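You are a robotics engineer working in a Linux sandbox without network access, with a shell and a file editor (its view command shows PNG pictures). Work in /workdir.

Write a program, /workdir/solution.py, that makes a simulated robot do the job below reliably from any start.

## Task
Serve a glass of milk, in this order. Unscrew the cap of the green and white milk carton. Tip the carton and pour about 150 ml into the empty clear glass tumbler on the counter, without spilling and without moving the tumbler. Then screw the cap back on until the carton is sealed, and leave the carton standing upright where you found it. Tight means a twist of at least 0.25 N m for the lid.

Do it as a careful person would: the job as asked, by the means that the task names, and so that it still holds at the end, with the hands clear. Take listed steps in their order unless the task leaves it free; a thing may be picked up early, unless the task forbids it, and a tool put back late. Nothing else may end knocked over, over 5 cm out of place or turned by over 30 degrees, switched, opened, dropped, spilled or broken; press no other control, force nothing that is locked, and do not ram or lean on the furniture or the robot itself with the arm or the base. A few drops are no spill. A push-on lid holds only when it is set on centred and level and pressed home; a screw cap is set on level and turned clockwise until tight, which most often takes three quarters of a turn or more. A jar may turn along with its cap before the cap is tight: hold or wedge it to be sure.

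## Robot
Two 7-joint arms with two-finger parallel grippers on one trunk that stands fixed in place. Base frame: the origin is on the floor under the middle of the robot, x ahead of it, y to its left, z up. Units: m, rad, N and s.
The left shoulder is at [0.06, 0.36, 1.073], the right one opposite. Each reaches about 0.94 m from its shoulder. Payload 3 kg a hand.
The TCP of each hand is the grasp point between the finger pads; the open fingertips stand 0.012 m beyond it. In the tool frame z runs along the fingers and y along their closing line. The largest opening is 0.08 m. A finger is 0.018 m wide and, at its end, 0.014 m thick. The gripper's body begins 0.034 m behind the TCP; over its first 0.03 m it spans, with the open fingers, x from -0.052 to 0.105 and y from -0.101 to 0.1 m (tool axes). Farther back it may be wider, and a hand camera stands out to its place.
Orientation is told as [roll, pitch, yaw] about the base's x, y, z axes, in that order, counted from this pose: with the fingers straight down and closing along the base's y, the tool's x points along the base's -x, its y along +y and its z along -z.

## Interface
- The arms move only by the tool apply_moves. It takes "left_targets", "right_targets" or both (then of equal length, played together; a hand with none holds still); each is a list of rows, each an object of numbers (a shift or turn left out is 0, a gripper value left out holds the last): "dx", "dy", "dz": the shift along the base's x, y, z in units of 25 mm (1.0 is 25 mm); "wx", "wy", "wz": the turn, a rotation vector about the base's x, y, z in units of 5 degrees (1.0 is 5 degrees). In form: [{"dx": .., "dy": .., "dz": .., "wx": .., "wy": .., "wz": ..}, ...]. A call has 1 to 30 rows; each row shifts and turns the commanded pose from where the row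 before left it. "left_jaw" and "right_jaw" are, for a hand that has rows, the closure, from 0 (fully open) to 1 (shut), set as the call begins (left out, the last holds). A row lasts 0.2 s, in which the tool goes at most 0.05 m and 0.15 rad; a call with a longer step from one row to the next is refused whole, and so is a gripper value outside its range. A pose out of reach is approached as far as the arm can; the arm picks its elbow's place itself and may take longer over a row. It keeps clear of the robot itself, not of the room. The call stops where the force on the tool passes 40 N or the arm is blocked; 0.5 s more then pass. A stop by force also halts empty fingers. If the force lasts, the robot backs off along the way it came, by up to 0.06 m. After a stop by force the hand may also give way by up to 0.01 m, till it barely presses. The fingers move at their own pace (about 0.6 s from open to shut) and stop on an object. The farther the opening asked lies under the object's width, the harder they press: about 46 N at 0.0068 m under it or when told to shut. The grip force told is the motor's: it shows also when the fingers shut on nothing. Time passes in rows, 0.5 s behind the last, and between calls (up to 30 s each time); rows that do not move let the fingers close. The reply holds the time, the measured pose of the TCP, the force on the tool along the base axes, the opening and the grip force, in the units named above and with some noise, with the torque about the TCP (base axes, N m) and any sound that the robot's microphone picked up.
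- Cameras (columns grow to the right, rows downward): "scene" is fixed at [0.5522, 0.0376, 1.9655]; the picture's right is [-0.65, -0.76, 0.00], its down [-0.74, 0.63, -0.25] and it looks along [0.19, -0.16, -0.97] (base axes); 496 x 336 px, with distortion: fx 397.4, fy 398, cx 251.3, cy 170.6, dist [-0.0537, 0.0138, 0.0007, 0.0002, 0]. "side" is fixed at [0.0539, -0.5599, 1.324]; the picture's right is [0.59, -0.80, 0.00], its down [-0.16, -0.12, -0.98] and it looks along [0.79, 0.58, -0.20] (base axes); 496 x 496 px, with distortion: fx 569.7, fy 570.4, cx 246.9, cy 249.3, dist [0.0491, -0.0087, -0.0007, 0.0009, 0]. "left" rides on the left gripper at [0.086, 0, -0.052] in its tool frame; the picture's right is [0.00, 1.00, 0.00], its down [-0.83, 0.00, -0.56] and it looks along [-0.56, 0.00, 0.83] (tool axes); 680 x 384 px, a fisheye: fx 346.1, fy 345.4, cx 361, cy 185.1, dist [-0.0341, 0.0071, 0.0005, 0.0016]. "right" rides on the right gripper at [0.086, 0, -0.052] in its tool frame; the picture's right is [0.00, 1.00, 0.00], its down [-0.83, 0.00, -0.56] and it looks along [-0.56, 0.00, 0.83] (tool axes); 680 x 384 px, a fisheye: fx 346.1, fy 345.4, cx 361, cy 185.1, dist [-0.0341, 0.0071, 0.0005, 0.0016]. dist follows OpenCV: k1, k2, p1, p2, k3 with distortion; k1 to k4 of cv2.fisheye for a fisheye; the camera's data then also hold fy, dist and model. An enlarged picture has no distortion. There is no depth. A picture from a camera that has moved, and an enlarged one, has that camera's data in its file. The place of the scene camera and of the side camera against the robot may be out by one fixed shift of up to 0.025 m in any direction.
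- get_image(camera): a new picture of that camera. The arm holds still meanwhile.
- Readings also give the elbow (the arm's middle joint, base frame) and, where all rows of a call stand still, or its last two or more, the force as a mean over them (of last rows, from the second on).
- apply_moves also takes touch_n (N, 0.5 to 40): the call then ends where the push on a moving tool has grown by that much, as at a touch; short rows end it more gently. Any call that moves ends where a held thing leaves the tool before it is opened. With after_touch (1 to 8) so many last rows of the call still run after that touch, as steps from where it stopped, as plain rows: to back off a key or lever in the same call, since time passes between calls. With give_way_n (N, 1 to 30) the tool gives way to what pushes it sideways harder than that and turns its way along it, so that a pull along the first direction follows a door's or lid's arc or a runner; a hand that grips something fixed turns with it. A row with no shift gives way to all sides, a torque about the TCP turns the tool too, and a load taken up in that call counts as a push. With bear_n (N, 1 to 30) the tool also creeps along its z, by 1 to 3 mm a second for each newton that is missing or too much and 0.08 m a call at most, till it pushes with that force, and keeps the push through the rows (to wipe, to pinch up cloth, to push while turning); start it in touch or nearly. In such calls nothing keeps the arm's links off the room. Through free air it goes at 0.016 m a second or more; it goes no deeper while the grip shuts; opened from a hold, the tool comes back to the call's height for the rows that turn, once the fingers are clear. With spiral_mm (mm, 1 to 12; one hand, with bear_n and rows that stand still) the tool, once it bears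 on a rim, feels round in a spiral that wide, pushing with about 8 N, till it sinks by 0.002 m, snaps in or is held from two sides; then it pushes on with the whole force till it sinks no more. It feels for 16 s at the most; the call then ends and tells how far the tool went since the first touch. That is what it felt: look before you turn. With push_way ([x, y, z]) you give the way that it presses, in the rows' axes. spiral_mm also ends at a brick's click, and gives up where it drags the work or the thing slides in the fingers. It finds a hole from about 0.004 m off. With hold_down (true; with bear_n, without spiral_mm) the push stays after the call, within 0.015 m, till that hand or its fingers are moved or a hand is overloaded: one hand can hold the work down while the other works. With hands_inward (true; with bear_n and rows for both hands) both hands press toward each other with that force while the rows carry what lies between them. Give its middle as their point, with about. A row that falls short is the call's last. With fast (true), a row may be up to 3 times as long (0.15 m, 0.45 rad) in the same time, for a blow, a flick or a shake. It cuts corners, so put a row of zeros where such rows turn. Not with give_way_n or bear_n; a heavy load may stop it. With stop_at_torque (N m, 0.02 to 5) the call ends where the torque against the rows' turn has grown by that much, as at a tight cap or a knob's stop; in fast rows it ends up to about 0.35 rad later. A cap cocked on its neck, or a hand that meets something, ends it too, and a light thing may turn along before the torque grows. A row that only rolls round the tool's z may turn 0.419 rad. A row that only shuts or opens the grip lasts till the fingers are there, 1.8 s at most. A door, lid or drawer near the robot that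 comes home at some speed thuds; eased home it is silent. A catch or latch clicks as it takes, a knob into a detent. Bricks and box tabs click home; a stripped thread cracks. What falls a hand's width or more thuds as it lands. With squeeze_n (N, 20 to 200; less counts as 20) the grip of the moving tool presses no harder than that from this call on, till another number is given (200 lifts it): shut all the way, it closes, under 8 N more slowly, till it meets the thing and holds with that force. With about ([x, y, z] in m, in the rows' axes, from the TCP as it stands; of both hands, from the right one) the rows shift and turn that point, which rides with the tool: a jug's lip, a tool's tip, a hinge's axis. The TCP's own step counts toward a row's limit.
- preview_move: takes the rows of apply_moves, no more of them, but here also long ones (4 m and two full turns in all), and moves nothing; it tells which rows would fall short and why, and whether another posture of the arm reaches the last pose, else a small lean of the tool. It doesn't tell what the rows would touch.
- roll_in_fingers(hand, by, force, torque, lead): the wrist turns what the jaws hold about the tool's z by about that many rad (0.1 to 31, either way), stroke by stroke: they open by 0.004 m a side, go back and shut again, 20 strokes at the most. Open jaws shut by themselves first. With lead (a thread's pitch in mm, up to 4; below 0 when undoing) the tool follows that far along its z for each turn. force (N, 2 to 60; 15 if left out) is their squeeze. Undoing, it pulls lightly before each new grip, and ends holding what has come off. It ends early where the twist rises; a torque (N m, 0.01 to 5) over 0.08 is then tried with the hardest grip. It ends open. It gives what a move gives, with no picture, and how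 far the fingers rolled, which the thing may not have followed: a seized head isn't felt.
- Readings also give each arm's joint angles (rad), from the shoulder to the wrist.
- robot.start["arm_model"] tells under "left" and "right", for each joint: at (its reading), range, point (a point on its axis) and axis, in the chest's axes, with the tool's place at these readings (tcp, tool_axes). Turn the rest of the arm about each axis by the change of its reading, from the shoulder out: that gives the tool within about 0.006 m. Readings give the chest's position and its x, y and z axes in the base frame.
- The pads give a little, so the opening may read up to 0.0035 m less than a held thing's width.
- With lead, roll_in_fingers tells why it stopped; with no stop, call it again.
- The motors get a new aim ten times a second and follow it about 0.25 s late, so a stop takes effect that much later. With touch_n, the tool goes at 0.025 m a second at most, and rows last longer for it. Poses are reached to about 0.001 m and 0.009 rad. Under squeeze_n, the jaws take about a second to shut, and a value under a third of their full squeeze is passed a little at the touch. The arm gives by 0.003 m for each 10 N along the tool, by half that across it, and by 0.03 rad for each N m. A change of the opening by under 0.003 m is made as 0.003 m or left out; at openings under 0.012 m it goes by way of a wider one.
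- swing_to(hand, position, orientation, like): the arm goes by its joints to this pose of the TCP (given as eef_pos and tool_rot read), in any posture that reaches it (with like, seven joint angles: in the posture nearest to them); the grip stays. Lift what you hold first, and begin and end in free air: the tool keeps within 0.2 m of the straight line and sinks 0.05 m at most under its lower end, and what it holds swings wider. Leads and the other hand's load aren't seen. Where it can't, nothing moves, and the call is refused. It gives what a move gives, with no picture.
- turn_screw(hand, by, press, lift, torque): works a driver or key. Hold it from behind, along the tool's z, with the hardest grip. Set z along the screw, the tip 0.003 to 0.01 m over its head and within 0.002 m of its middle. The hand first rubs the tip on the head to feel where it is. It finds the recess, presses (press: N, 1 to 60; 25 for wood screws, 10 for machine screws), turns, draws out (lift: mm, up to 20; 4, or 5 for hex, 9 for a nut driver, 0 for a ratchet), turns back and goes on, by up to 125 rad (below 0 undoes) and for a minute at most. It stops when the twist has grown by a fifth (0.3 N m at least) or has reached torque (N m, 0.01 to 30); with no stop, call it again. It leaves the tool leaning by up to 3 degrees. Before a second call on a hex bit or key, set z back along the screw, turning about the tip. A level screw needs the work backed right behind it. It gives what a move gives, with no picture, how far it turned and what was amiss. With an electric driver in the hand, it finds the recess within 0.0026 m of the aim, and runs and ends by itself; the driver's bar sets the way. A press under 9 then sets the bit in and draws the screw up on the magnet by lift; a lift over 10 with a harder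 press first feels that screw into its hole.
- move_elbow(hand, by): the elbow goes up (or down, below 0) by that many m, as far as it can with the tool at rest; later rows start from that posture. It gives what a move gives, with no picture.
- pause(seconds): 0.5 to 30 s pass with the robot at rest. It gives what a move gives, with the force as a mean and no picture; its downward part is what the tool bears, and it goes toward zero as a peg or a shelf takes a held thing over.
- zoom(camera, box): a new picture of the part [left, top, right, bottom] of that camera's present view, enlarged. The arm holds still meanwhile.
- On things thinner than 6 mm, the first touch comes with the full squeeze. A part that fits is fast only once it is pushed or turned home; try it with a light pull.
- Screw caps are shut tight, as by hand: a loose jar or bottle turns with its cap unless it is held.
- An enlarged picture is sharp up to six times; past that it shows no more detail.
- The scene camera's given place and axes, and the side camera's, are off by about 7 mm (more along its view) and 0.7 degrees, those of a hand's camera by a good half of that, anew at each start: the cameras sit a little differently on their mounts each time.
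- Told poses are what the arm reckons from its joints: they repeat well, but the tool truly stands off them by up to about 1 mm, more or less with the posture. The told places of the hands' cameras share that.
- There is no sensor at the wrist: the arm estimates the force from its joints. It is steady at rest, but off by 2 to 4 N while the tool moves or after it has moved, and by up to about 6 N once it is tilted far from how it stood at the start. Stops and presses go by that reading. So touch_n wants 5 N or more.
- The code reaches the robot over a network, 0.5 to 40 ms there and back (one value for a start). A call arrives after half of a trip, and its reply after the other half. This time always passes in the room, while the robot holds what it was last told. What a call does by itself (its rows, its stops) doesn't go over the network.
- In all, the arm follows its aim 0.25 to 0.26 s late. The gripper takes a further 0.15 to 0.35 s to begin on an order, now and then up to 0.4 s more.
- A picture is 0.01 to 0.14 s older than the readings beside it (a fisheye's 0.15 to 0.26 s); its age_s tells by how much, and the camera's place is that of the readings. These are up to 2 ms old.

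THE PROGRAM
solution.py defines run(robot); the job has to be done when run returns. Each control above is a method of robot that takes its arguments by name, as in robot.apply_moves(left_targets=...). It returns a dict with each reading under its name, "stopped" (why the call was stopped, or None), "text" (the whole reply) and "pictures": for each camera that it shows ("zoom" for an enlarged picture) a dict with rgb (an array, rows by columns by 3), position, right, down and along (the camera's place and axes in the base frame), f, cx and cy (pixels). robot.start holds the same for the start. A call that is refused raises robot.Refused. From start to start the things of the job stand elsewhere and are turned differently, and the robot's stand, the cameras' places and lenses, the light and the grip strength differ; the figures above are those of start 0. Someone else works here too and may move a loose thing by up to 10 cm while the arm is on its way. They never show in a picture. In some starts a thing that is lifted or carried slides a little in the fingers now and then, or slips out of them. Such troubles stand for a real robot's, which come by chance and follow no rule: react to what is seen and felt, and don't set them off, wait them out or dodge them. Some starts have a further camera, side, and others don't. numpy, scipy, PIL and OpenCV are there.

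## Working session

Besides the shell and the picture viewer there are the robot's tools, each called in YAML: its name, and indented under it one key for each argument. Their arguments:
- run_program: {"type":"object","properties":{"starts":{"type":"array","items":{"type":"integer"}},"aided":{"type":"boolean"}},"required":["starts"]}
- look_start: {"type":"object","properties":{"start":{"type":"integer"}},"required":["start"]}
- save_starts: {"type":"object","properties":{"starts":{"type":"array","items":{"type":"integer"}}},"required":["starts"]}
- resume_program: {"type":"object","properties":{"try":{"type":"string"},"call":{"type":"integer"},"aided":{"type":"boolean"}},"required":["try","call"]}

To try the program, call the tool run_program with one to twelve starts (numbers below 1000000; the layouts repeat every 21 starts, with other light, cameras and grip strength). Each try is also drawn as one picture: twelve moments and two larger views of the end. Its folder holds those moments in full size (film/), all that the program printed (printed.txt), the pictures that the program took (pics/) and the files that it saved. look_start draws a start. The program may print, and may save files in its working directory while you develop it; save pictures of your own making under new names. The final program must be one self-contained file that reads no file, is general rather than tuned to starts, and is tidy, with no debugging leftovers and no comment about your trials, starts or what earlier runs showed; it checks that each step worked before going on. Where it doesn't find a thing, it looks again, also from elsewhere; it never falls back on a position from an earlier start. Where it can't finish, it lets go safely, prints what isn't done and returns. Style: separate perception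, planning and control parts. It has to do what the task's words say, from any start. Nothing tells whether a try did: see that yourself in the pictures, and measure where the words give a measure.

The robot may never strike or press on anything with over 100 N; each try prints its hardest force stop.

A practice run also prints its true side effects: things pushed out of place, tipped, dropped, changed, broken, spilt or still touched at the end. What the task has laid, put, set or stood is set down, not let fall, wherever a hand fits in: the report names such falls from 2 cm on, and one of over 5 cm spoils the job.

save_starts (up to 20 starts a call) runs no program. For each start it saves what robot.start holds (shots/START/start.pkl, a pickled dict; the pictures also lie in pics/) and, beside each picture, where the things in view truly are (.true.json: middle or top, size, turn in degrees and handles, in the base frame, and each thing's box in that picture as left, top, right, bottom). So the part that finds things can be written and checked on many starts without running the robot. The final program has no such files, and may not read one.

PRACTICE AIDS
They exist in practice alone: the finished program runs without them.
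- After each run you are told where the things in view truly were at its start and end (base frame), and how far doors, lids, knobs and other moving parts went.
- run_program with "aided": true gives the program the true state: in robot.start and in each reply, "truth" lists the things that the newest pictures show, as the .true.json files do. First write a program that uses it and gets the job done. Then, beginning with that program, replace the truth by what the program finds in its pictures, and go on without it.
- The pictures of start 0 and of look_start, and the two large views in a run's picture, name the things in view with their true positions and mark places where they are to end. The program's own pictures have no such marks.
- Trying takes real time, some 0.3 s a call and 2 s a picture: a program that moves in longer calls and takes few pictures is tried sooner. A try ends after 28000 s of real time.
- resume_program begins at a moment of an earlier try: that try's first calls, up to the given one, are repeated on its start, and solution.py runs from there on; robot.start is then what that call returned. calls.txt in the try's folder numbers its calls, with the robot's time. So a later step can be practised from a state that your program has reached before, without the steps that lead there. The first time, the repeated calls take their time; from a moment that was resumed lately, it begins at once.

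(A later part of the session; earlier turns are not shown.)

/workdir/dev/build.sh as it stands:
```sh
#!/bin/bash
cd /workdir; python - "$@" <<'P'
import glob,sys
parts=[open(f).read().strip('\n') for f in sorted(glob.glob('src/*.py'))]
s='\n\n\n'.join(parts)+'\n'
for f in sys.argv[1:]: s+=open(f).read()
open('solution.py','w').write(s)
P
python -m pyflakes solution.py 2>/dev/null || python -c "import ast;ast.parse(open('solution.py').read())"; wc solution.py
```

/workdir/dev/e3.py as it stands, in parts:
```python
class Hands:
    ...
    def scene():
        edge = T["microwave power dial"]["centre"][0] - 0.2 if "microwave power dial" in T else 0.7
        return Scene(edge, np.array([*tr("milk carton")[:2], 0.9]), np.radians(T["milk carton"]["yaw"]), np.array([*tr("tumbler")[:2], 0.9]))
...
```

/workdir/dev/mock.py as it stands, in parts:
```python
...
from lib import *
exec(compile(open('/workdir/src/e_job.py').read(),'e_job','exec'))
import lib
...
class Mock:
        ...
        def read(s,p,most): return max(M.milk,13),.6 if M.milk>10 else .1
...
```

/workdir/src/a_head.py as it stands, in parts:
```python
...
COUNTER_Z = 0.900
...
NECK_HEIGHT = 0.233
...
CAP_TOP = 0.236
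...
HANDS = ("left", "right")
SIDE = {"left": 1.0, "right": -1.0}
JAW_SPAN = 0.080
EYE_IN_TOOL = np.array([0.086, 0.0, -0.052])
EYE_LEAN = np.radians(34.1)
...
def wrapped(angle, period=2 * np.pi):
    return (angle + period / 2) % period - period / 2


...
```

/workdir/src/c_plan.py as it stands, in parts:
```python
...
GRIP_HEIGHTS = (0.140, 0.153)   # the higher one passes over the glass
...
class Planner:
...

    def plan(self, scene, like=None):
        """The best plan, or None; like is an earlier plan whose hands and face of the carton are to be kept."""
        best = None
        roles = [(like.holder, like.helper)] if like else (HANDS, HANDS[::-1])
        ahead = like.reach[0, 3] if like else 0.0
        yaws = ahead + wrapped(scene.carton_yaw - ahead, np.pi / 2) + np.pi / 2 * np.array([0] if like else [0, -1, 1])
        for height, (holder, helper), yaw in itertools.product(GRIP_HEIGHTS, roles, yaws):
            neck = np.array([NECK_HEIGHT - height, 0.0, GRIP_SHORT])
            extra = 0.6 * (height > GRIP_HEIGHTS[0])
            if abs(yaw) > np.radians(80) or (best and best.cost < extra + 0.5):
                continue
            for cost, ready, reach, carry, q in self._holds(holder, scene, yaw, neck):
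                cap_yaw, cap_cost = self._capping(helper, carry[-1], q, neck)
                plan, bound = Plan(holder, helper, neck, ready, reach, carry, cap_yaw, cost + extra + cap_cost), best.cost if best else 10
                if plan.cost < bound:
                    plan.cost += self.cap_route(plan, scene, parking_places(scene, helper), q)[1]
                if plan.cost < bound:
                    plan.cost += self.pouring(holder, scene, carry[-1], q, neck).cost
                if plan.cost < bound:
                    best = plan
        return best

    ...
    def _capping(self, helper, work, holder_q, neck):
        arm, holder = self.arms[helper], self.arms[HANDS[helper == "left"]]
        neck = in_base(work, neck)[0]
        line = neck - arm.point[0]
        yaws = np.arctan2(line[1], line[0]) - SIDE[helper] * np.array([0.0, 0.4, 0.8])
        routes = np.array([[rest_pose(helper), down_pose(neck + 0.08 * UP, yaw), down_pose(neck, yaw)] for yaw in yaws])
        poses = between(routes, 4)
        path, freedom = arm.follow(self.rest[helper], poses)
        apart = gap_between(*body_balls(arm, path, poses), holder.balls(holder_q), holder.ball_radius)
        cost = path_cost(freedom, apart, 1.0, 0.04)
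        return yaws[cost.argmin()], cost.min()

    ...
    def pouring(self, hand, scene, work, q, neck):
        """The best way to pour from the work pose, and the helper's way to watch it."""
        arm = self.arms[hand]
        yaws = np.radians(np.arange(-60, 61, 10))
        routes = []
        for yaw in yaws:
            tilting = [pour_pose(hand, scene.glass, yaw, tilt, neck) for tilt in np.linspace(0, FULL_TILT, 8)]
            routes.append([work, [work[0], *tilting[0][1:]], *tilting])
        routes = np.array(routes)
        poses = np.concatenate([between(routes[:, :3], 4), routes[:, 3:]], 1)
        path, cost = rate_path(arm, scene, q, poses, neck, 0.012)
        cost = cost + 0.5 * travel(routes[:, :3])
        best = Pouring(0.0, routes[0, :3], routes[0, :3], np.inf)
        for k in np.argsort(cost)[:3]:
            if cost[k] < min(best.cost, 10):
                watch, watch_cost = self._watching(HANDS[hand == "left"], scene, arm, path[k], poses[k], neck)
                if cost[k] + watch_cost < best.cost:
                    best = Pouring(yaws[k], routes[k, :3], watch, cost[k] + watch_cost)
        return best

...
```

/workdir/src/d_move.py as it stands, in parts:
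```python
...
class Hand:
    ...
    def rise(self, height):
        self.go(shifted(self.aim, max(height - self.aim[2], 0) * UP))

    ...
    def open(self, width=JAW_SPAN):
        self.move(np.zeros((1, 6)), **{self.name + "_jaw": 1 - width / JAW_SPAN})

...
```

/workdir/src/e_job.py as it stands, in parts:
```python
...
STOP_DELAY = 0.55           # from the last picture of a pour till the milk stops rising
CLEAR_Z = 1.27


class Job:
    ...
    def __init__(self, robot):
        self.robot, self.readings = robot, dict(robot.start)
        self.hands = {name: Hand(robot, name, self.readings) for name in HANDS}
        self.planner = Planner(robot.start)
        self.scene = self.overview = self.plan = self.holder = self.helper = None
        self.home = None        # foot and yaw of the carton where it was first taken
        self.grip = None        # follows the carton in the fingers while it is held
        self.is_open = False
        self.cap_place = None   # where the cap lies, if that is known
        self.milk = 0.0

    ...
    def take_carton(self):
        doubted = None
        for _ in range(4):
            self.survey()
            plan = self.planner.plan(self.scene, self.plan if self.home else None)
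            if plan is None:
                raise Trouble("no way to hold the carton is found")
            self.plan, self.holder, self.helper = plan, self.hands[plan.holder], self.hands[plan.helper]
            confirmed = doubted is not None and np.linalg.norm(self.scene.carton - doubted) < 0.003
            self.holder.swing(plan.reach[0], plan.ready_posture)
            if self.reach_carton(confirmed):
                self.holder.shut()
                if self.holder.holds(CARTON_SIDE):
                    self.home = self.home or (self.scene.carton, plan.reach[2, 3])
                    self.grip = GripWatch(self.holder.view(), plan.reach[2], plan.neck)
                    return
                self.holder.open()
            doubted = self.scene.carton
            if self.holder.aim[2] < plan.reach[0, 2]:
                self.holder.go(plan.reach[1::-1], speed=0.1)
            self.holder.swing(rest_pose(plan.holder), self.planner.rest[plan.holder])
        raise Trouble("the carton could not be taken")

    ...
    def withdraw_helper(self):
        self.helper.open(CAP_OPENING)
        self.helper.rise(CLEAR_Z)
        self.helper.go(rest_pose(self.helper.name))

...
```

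```bash
cd /workdir && python - <<'E'
p='src/e_job.py'; s=open(p).read()
s=s.replace("        self.helper.rise(CLEAR_Z)\n","        self.helper.rise(min(self.helper.aim[2] + 0.12, COUNTER_Z + CAP_TOP + 0.11))\n").replace("CLEAR_Z = 1.27\n","")
open(p,'w').write(s)
E
cd dev && (OMP_NUM_THREADS=1 python mock.py $(seq 0 20) > /tmp/m1.txt 2>&1 & OMP_NUM_THREADS=1 python mock.py ev 10 > /tmp/m2.txt 2>&1; wait; grep -o "'free[^)]*)" /tmp/m1.txt | sort | head -5;  cat /tmp/m2.txt | cut -c1-260 | tail -60)
```

```text
'free': (0.14, 'left', 'put_back/set_down')
'free': (0.163, 'left', 'pour')
'free': (0.232, 'left', 'pour/visit_glass/fill_glass')
'free': (0.275, 'left', 'pour/visit_glass/fill_glass')
'free': (0.322, 'left', 'put_back/set_down')
   event move in open_carton/hold_carton/take_carton/reach_carton
10 [('move', 'reach', 1)] t=335 calls 157 milk 143 thread 288 held None left []
      {'free': (0.297, 'right', 'put_back/set_down'), 'gap': (0.008, 'right', 'pour/visit_glass/fill_glass/tip'), 'apart': (0.028, 'left', 'open_carton')}
   event slip in open_carton/hold_carton/carry/check_grip
10 [('slip', 'hold_carton', 0)] t=352 calls 171 milk 143 thread 288 held None left []
      {'free': (0.386, 'left', 'open_carton'), 'gap': (0.008, 'right', 'pour/visit_glass/fill_glass/tip'), 'apart': (0.028, 'left', 'open_carton')}
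   event slip in open_carton/sight_neck/check_grip
10 [('slip', 'sight', 1)] t=381 calls 178 milk 143 thread 288 held None left []
      {'free': (0.391, 'left', 'open_carton'), 'gap': (0.008, 'right', 'pour/visit_glass/fill_glass/tip'), 'apart': (0.028, 'left', 'open_carton')}
   event slip in pour/visit_glass/carry/check_grip
10 [('slip', 'visit', 1)] t=385 calls 178 milk 143 thread 288 held None left []
      {'free': (0.145, 'left', 'recover/withdraw_helper'), 'gap': (0.008, 'right', 'pour/visit_glass/fill_glass/tip'), 'apart': (0.028, 'left', 'open_carton')}
   event slip in pour/visit_glass/fill_glass/tip/check_grip
10 [('slip', 'tip', 0)] t=398 calls 186 milk 143 thread 288 held None left []
      {'free': (0.145, 'left', 'recover/withdraw_helper'), 'gap': (0.008, 'right', 'pour/visit_glass/fill_glass/tip'), 'apart': (0.028, 'left', 'open_carton')}
   event slip in close_carton/sight_neck/check_grip
10 [('slip', 'close_carton/sight', 0)] t=400 calls 194 milk 143 thread 288 held None left []
      {'free': (0.404, 'left', 'open_carton'), 'gap': (0.008, 'right', 'pour/visit_glass/fill_glass/tip'), 'apart': (0.028, 'left', 'open_carton')}
   event slip in put_back/carry/check_grip
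10 [('slip', 'put_back', 1)] t=365 calls 176 milk 143 thread 288 held None left []
      {'free': (0.404, 'left', 'open_carton'), 'gap': (0.008, 'right', 'pour/visit_glass/fill_glass/tip'), 'apart': (0.028, 'left', 'open_carton')}
   event slide in open_carton/sight_neck/check_grip
   event slide in pour/visit_glass/carry/check_grip
10 [('slide', 'sight', 1), ('slide', 'visit', 1)] t=290 calls 143 milk 144 thread 288 held None left []
      {'free': (0.404, 'left', 'open_carton'), 'gap': (0.005, 'right', 'pour/visit_glass/fill_glass/tip'), 'apart': (0.019, 'left', 'close_carton/withdraw_helper')}
   event drop in open_carton/park_cap
10 [('drop', 'park', 2)] t=278 calls 140 milk 143 thread 288 held None left []
      {'free': (0.404, 'left', 'open_carton'), 'gap': (0.008, 'right', 'pour/visit_glass/fill_glass/tip'), 'apart': (0.028, 'left', 'open_carton')}
   event drop in close_carton/fetch_cap
10 [('drop', 'fetch', 4)] t=310 calls 159 milk 143 thread 288 held None left []
      {'free': (0.404, 'left', 'open_carton'), 'gap': (0.008, 'right', 'pour/visit_glass/fill_glass/tip'), 'apart': (0.028, 'left', 'open_carton')}
   event capmove in close_carton/fetch_cap
10 [('capmove', 'fetch', 0)] t=290 calls 146 milk 143 thread 288 held None left []
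      {'free': (0.404, 'left', 'open_carton'), 'gap': (0.008, 'right', 'pour/visit_glass/fill_glass/tip'), 'apart': (0.028, 'left', 'open_carton')}
   event miss in close_carton/start_thread
   event miss in close_carton/start_thread
10 [('miss', 'start', 0), ('miss', 'start', 0)] t=337 calls 170 milk 143 thread 288 held None left []
      {'free': (0.404, 'left', 'open_carton'), 'gap': (0.008, 'right', 'pour/visit_glass/fill_glass/tip'), 'apart': (0.028, 'left', 'open_carton')}
   event glass in pour
Not done: pour the milk (no way to hold the carton is found).
Not done: screw the cap on (no way to hold the carton is found).
Not done: put the carton back (no way to hold the carton is found).
10 [('glass', 'pour', 0)] t=576 calls 206 milk 0 thread 0 held None left []
      {'free': (-3.311, 'left', 'recover/withdraw_helper'), 'gap': (0.021, 'left', 'open_carton/withdraw_helper'), 'apart': (0.028, 'left', 'open_carton')}
   event rim in pour/visit_glass
10 [('rim', 'visit', 1)] t=303 calls 148 milk 143 thread 288 held None left []
      {'free': (0.404, 'left', 'open_carton'), 'gap': (0.008, 'right', 'pour/visit_glass/fill_glass/tip'), 'apart': (0.028, 'left', 'open_carton')}
```

```bash
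cd /workdir && python - <<'E'
p='src/c_plan.py'; s=open(p).read()
old=s[s.index("    def plan(self, scene, like=None):"):s.index("            neck = np.array([NECK_HEIGHT - height")]
s=s.replace(old,'''    def plan(self, scene, holders=HANDS):
        """The best plan in which one of these hands holds the carton, or None."""
        best = None
        yaws = wrapped(scene.carton_yaw, np.pi / 2) + np.pi / 2 * np.array([0, -1, 1])
        for height, holder, yaw in itertools.product(GRIP_HEIGHTS, holders, yaws):
            helper = OTHER[holder]
''')
s=s.replace('HANDS[helper == "left"]','OTHER[helper]').replace('HANDS[hand == "left"]','OTHER[hand]')
open(p,'w').write(s)
p='src/a_head.py'; s=open(p).read()
s=s.replace('SIDE = {"left": 1.0, "right": -1.0}\n','SIDE = {"left": 1.0, "right": -1.0}\nOTHER = {"left": "right", "right": "left"}\n')
open(p,'w').write(s)
p='src/e_job.py'; s=open(p).read()
s=s.replace("self.planner.plan(self.scene, self.plan if self.home else None)","self.planner.plan(self.scene, [self.plan.holder] if self.is_open else HANDS)")
s=s.replace("self.home = self.home or (self.scene.carton, plan.reach[2, 3])\n","""foot, yaw = self.home or (self.scene.carton, self.scene.carton_yaw)
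                    self.home = foot, plan.reach[2, 3] + wrapped(yaw - plan.reach[2, 3], np.pi / 2)
""")
s=s.replace("# foot and yaw of the carton where it was first taken","# foot of the carton where it was first taken, and the yaw of the grasp there")
open(p,'w').write(s)
E
cd dev && OMP_NUM_THREADS=1 python mock.py 2 12 | cut -c1-200; cd ..; dev/build.sh dev/log.py
```

```text
2 () t=265 calls 140 milk 143 thread 288 held None left []
      {'free': (0.765, 'right', 'open_carton'), 'gap': (0.008, 'left', 'pour/visit_glass/fill_glass/tip'), 'apart': (0.028, 'right', 'open_carton')}
12 () t=273 calls 140 milk 143 thread 288 held None left []
      {'free': (0.14, 'left', 'put_back/set_down'), 'gap': (0.005, 'left', 'pour/visit_glass/fill_glass/tip'), 'apart': (0.015, 'right', 'close_carton/start_thread')}
 1587  9420 79633 solution.py
```

run_program:
  starts: [2,5,9,12]
  aided: true

```text
start 2: the program ran to its end; ended at 253 s after 174 calls; force stops 3, the hardest at 48 N; side effects: milk carton is still touched; milk carton/cap is still touched; picture: runs/012_start2/film.png
truly, at the start (base frame, m): milk carton middle [0.743, -0.019, 1.016], turned 15.0 degrees; tumbler middle [0.779, -0.161, 0.946], turned -161.0 degrees; lid middle [0.743, -0.019, 1.131], turned 15.0 degrees
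truly, at the end (base frame, m): milk carton middle [0.583, -0.027, 1.057], turned 15.0 degrees; tumbler middle [0.779, -0.161, 0.946], turned -161.0 degrees; lid middle [0.578, -0.039, 1.173], turned -50.0 degrees; microwave door middle [0.928, -0.224, 1.041], turned to 0.0 degrees (shut 0.0, open 100.0)
truly, parts that move: microwave door turns from 0 (shut) to 100 (open) degrees: 0 at the start, 0 to 0 on the way, 0 at the end; microwave power dial turns from 0 (shut) to 180 (open) degrees: 180 at the start, 180 to 180 on the way, 180 at the end; microwave timer dial turns from 0 (shut) to 300 (open) degrees: 0 at the start, 0 to 0 on the way, 0 at the end; microwave turntable turns from 0 (shut) to 90 (open) degrees: 0 at the start, 0 to 0 on the way, 0 at the end
Not done: screw the cap on (the right hand was stopped in row 4 (left hand): the force on the tool passed its limit at 40 N (the readings are from after the stop); the commanded pose is now the measured one).
Not done: put the carton back (the right hand was stopped in row 2 (right hand): the force on the tool passed its limit at 44 N (the readings are from after the stop); the commanded pose is now the measured one).

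start 5: the program ran to its end; ended at 253 s after 159 calls; force stops 3, the hardest at 47 N; side effects: milk carton is still touched; milk carton/cap is still touched; picture: runs/012_start5/film.png
truly, at the start (base frame, m): milk carton middle [0.809, 0.068, 1.016], turned -107.0 degrees; tumbler middle [0.779, -0.157, 0.946], turned 60.0 degrees; lid middle [0.809, 0.068, 1.131], turned -107.0 degrees
truly, at the end (base frame, m): milk carton middle [0.585, -0.055, 1.058], turned -107.0 degrees; tumbler middle [0.779, -0.157, 0.946], turned 60.0 degrees; lid middle [0.581, -0.044, 1.174], turned -32.0 degrees; microwave door middle [0.928, -0.174, 1.041], turned to 0.0 degrees (shut 0.0, open 100.0)
truly, parts that move: microwave door turns from 0 (shut) to 100 (open) degrees: 0 at the start, 0 to 0 on the way, 0 at the end; microwave power dial turns from 0 (shut) to 180 (open) degrees: 180 at the start, 180 to 180 on the way, 180 at the end; microwave timer dial turns from 0 (shut) to 300 (open) degrees: 0 at the start, 0 to 0 on the way, 0 at the end; microwave turntable turns from 0 (shut) to 90 (open) degrees: 0 at the start, 0 to 0 on the way, 0 at the end
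Not done: screw the cap on (the left hand was stopped in row 4 (left hand): the force on the tool passed its limit at 40 N (the readings are from after the stop); the commanded pose is now the measured one).
Not done: put the carton back (the left hand was stopped in row 3 (left hand): the force on the tool passed its limit at 47 N (the readings are from after the stop); the commanded pose is now the measured one).

start 9: the program ran to its end; ended at 316 s after 218 calls; force stops 0; side effects: none; picture: runs/012_start9/film.png
truly, at the start (base frame, m): milk carton middle [0.743, -0.109, 1.016], turned -36.0 degrees; tumbler middle [0.873, -0.241, 0.946], turned 46.0 degrees; lid middle [0.743, -0.109, 1.131], turned -36.0 degrees; microwave power dial middle [0.9, -0.404, 1.094], turned to 180.0 degrees (shut 0.0, open 180.0)
truly, at the end (base frame, m): milk carton middle [0.742, -0.109, 1.016], turned -36.0 degrees; tumbler middle [0.873, -0.241, 0.946], turned 46.0 degrees; lid middle [0.742, -0.109, 1.131], turned -163.0 degrees; microwave door middle [0.928, -0.174, 1.041], turned to 0.0 degrees (shut 0.0, open 100.0)
truly, parts that move: microwave power dial turns from 0 (shut) to 180 (open) degrees: 180 at the start, 180 to 180 on the way, 180 at the end; microwave door turns from 0 (shut) to 100 (open) degrees: 0 at the start, 0 to 0 on the way, 0 at the end; microwave timer dial turns from 0 (shut) to 300 (open) degrees: 0 at the start, 0 to 0 on the way, 0 at the end; microwave turntable turns from 0 (shut) to 90 (open) degrees: 0 at the start, 0 to 0 on the way, 0 at the end

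start 12: the program ran to its end; ended at 316 s after 188 calls; force stops 3, the hardest at 54 N; side effects: milk carton is still touched; milk carton/cap is still touched; picture: runs/012_start12/film.png
truly, at the start (base frame, m): milk carton middle [0.855, 0.026, 1.016], turned -46.0 degrees; tumbler middle [0.833, -0.139, 0.946], turned -20.0 degrees; lid middle [0.855, 0.026, 1.131], turned -46.0 degrees; microwave power dial middle [0.9, -0.404, 1.094], turned to 180.0 degrees (shut 0.0, open 180.0); microwave door middle [0.928, -0.174, 1.041], turned to 0.0 degrees (shut 0.0, open 100.0); microwave timer dial middle [0.9, -0.404, 0.997], turned to 0.0 degrees (shut 0.0, open 300.0)
truly, at the end (base frame, m): milk carton middle [0.586, -0.019, 1.056], turned -47.0 degrees; tumbler middle [0.833, -0.139, 0.946], turned -20.0 degrees; lid middle [0.578, -0.028, 1.172], turned -95.0 degrees; microwave door middle [0.928, -0.174, 1.041], turned to 0.0 degrees (shut 0.0, open 100.0)
truly, parts that move: microwave power dial turns from 0 (shut) to 180 (open) degrees: 180 at the start, 180 to 180 on the way, 180 at the end; microwave door turns from 0 (shut) to 100 (open) degrees: 0 at the start, 0 to 0 on the way, 0 at the end; microwave timer dial turns from 0 (shut) to 300 (open) degrees: 0 at the start, 0 to 0 on the way, 0 at the end; microwave turntable turns from 0 (shut) to 90 (open) degrees: 0 at the start, 0 to 0 on the way, 0 at the end
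Not done: screw the cap on (the right hand was stopped in row 3 (right hand): the force on the tool passed its limit at 43 N (the readings are from after the stop); the commanded pose is now the measured one).
Not done: put the carton back (the right hand was stopped in row 3 (right hand): the force on the tool passed its limit at 50 N (the readings are from after the stop); the commanded pose is now the measured one).
```

```bash
cd /workdir; cut -c1-210 runs/012_start2/log.txt
```

```text
 [0 0.0] > open_carton
  [0 0.0] > take_carton
   [0 0.0] > survey
    [25 48.2] calibrate 1658 spots [-0.3  0.1  4.   5.9  1.2  0.4] [-0.2  4.9 -3.6  7.4 -7.6  0.4] (5.0s)
    [25 48.2] find_carton [ 0.7442 -0.0185  0.2709] q=0.51 err [1.2 0.5] milk carton [0.743, -0.019, 1.016] y15.0 t0 (0.6s)
    [25 48.2] find_glass [ 0.7795 -0.1602  0.9   ] m=4.19 err [0.5 0.8] (0.7s)
    [25 48.2] find_edge 0.702 
   [25 48.2] plan left cost 0.68 neck 0.093 yaw 16 work [ 0.58   -0.02    1.06    0.2709] cap_yaw 0.58 (1.7s)
   [26 59.4] > reach_carton
    [27 59.4] carton_unmoved True  
    [29 61.5] carton_seen_at True milk carton [0.743, -0.019, 1.016] y15.0 t0 
    [30 61.5] carton_unmoved True  
    [32 63.4] carton_unmoved True  
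   [34 67.3] shut left 0.0665 50.9 
  [35 67.3] > carry
   [37 68.8] update q=1.00 [-0.  0.] 0.0 milk carton [0.743, -0.019, 1.036] y15.0 t0 
   [39 70.3] update q=0.99 [0.  0.1] 0.1 milk carton [0.722, -0.019, 1.036] y15.0 t0 
   [41 73.2] update q=0.79 [-0.5  0. ] -2.5 milk carton [0.583, -0.019, 1.036] y16.0 t2 
   [44 75.3] update q=0.79 [-0.5  0.1] -2.5 milk carton [0.584, -0.019, 1.036] y16.0 t1 (0.4s)
  [46 80.3] > sight_neck
   [47 80.3] update q=0.79 [-0.5  0. ] -2.5 milk carton [0.584, -0.019, 1.036] y16.0 t1 
   [49 83.1] find_spout [-1.1  0.1  0.3] q=0.55 
   [51 88.7] find_spout [-2.  -0.8  0.5] q=0.67 
   [52 88.7] update q=0.79 [-0.5  0.1] -2.5 milk carton [0.584, -0.019, 1.036] y16.0 t1 (0.3s)
  [52 88.7] sight_neck [ 0.5833 -0.019   1.153 ] carton-true err [-0.7  0.  -0. ] lid [0.583, -0.02, 1.151] y16.0 t1 milk carton [0.584, -0.019, 1.036] y16.0 t1 (0.7s)
  [55 127.2] roll_in_fingers STOP: it has come off its thread and is still held
  [55 127.2] roll_in_fingers text: fingers rolled: -6.999
  [55 127.2] roll_in_fingers text: strokes: 4
  [56 129.1] > park_cap
   [61 143.0] apply_moves STOP: stopped in row 11 (right hand): the force on the tool changed by as much as was asked; the commanded pose now 
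   [61 143.0] lower right ends [ 0.6 -0.4  0.7] F [0.6 0.2 0.8] 
   [64 145.4] find_cap [ 0.7518 -0.3598  0.9   ] off [-0.2  0.2] lid [0.752, -0.361, 0.905] y-159.0 t0 
 [67 151.0] > pour
  [71 155.5] find_glass [ 0.7794 -0.1579  0.9   ] m=2.52 err [0.4 3.1] 
  [71 155.5] find_rim [-0.6  0.2  1.1] q=0.71 
  [71 155.5] > visit_glass
   [71 155.5] > carry
    [73 157.3] update q=0.76 [-0.6  0. ] -2.6 milk carton [0.584, -0.068, 1.036] y20.0 t0 (0.3s)
   [74 157.3] find_rim [-0.6  0.2  1. ] q=0.69 
   [74 157.3] > carry
    [76 160.8] update q=0.77 [-0.7  0.1] -2.6 milk carton [0.746, -0.067, 1.036] y20.0 t1 (0.3s)
   [77 160.8] find_rim [-0.7  0.1  1. ] q=0.63 
   [77 160.8] > fill_glass
    [77 160.8] > carry
     [79 162.9] update q=0.76 [-0.6  0. ] -2.6 milk carton [0.741, -0.057, 1.042] y20.0 t18 (0.3s)
     [81 165.1] update q=0.72 [-0.4  0.3] -2.4 milk carton [0.739, -0.051, 1.033] y20.0 t36 
    [82 165.1] find_rim [-0.8  0.2  0.9] q=0.69 
    [82 165.1] > tip
     [84 166.9] read 13 ml q=0.11 tilt 53.0 age 0.185 Fz -7.6 
     [86 168.1] read 13 ml q=0.15 tilt 60.1 age 0.167 Fz -8.0 
     [88 169.2] read 13 ml q=0.14 tilt 65.1 age 0.192 Fz -8.6 
     [89 169.2] update q=0.69 [-0.4  0. ] -2.7 milk carton [0.736, -0.045, 1.012] y20.0 t65 (0.3s)
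     [91 170.8] read 13 ml q=0.08 tilt 68.6 age 0.197 Fz -7.7 
     [93 171.5] read 13 ml q=0.14 tilt 71.3 age 0.19 Fz -8.2 
     [95 172.3] read 13 ml q=0.10 tilt 73.4 age 0.182 Fz -8.5 
     [96 172.3] update q=0.70 [-0.4 -0. ] -2.7 milk carton [0.735, -0.039, 1.016] y20.0 t73 (0.3s)
     [98 173.3] read 13 ml q=0.09 tilt 75.1 age 0.177 Fz -7.4 
     [100 174.2] read 13 ml q=0.15 tilt 76.5 age 0.176 Fz -8.5 
     [102 174.9] read 13 ml q=0.13 tilt 77.6 age 0.192 Fz -8.6 
     [103 174.9] update q=0.69 [-0.4  0. ] -2.7 milk carton [0.734, -0.039, 1.021] y20.0 t77 (0.3s)
     [105 176.0] read 13 ml q=0.07 tilt 78.6 age 0.174 Fz -8.7 
     [107 176.8] read 13 ml q=0.10 tilt 79.4 age 0.19 Fz -8.1 
     [109 177.7] read 13 ml q=0.20 tilt 80.2 age 0.199 Fz -7.9 
     [110 177.7] update q=0.66 [-0.2  0.3] -2.5 milk carton [0.735, -0.038, 1.025] y20.0 t80 (0.3s)
     [112 178.7] read 13 ml q=0.69 tilt 81.0 age 0.167 Fz -8.5 
     [114 179.5] read 13 ml q=0.63 tilt 81.8 age 0.193 Fz -9.0 
     [116 180.2] read 24 ml q=0.69 tilt 82.6 age 0.199 Fz -8.7 
     [118 181.0] read 37 ml q=0.69 tilt 83.4 age 0.181 Fz -8.7 
     [120 181.7] read 54 ml q=0.66 tilt 84.2 age 0.174 Fz -8.9 
     [122 182.5] read 73 ml q=0.63 tilt 85.0 age 0.189 Fz -8.6 
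     [124 183.2] read 83 ml q=0.74 tilt 85.3 age 0.172 Fz -7.5 
     [126 184.0] read 97 ml q=0.73 tilt 85.6 age 0.177 Fz -7.1 
     [128 184.8] read 116 ml q=0.69 tilt 85.9 age 0.17 Fz -6.7 
     [130 185.6] read 128 ml q=0.73 tilt 86.2 age 0.185 Fz -6.3 
    [133 189.5] read 140 ml q=0.75 tilt 56.2 age 0.184 Fz -6.4 
    [137 194.6] update q=0.73 [-0.7  0. ] -2.9 milk carton [0.745, -0.067, 1.036] y20.0 t0 
   [137 194.6] > carry
    [139 198.0] update q=0.72 [-0.7 -0. ] -3.0 milk carton [0.584, -0.069, 1.036] y20.0 t1 (0.3s)
    [141 200.0] update q=0.72 [-0.8 -0. ] -3.1 milk carton [0.583, -0.019, 1.036] y16.0 t0 
 [143 204.7] > close_carton
  [143 204.7] > fetch_cap
   [147 210.9] find_cap [ 0.7521 -0.359   0.9   ] off [0.4 0.8] lid [0.752, -0.361, 0.905] y-159.0 t0 
   [150 214.6] shut right 0.0259 50.9 
   [153 220.7] shut right 0.0262 50.6 
  [157 229.4] > sight_neck
   [158 229.4] update q=0.73 [-0.9 -0. ] -3.1 milk carton [0.583, -0.019, 1.036] y16.0 t0 
   [160 232.5] find_spout [-0.2  0.7  0.3] q=0.67 
   [162 238.1] find_spout [-1.2 -0.8  0.3] q=0.73 
   [163 238.1] update q=0.73 [-0.8  0.2] -2.9 milk carton [0.583, -0.019, 1.036] y16.0 t0 
  [163 238.1] sight_neck [ 0.5841 -0.0187  1.153 ] carton-true err [ 1.1  0.3 -0. ] lid [0.585, -0.019, 1.195] y31.0 t0 milk carton [0.583, -0.019, 1.036] y16.0 t0 (0.5s)
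  [163 238.1] > start_thread
   [164 240.0]    z [ 0.5844 -0.0182  1.1711] 153 [1.3 0.6 0.4] Mz -0.17 | A -6.5 -0.22 {}
   [165 241.9]    z [ 0.5839 -0.0189  1.1613] 153 [2.7 0.7 4.6] Mz 0.03 | A -11.2 -0.25 {'touch_n': 6}
   [165 241.9] lower right ends [-0.2 -0.2  0.3] F [2.7 0.7 4.6] 
   [166 243.0]    z [ 0.5842 -0.0188  1.1615] 153 [2.2 0.6 6. ] Mz 0.02 | A -12.7 -0.24 {'bear_n': 6}
   [167 245.6]    z [ 0.5837 -0.0192  1.1605] 73 [1.7 0.  5.6] Mz -0.05 | A -13.5 -0.22 {'bear_n': 6, 'stop_at_torque': 0.35}
   [168 246.9]    z [ 0.5839 -0.0195  1.1627] 73 [ 1.7  0.2 -4.7] Mz 0.02 | A -3.4 -0.16 {}
  [168 246.9] start_thread False lid [0.584, -0.019, 1.154] y-49.0 t0 
  [168 246.9] > park_cap
   [169 248.3] apply_moves STOP: stopped in row 4 (right hand): the force on the tool passed its limit at 48 N (the readings are from after the
   [169 248.3] apply_moves text: stops so far: 1, the hardest at 48 N
   [169 248.3] ! park_cap Trouble('the right hand was stopped in row 4 (right hand): the force on the tool passed its limit at 48 N (the readings are from after the stop); the 
  [169 248.3] ! close_carton Trouble('the right hand was stopped in row 4 (right hand): the force on the tool passed its limit at 48 N (the readings are from after the stop); the 
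 [169 248.3] > recover
  [169 248.3] > park_cap
   [170 249.5] MISS right [  0.5  -1.3 -11.7] [ 0.5839 -0.0195  1.203   1.274   0.      0.    ] [-0.312  0.374  1.094  1.482 -0.339  1.487 -0.494]
   [171 250.6] apply_moves STOP: stopped in row 4 (left hand): the force on the tool passed its limit at 40 N (the readings are from after the 
   [171 250.6] apply_moves text: stops so far: 2, the hardest at 48 N
   [171 250.6] ! park_cap Trouble('the right hand was stopped in row 4 (left hand): the force on the tool passed its limit at 40 N (the readings are from after the stop); the c
  [171 250.6] ! recover Trouble('the right hand was stopped in row 4 (left hand): the force on the tool passed its limit at 40 N (the readings are from after the stop); the c
Not done: screw the cap on (the right hand was stopped in row 4 (left hand): the force on the tool passed its limit at 40 N (the readings are from after the stop); the commanded pose is now the measured one).
 [171 250.6] > put_back
  [171 250.6] > carry
   [173 252.2] update q=0.25 [-13.7   1. ] -3.0 milk carton [0.583, -0.026, 1.056] y15.0 t7 (0.3s)
   [173 252.2] ! carry Slipped('what the left hand held has slipped')
  [173 252.2] ! put_back Slipped('what the left hand held has slipped')
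 [173 252.2] > recover
  [173 252.2] > park_cap
   [174 253.4] apply_moves STOP: stopped in row 2 (right hand): the force on the tool passed its limit at 44 N (the readings are from after the
   [174 253.4] apply_moves text: stops so far: 3, the hardest at 48 N
   [174 253.4] ! park_cap Trouble('the right hand was stopped in row 2 (right hand): the force on the tool passed its limit at 44 N (the readings are from after the stop); the 
  [174 253.4] ! recover Trouble('the right hand was stopped in row 2 (right hand): the force on the tool passed its limit at 44 N (the readings are from after the stop); the 
Not done: put the carton back (the right hand was stopped in row 2 (right hand): the force on the tool passed its limit at 44 N (the readings are from after the stop); the commanded pose is now the measured one
 [174 253.4] end
```

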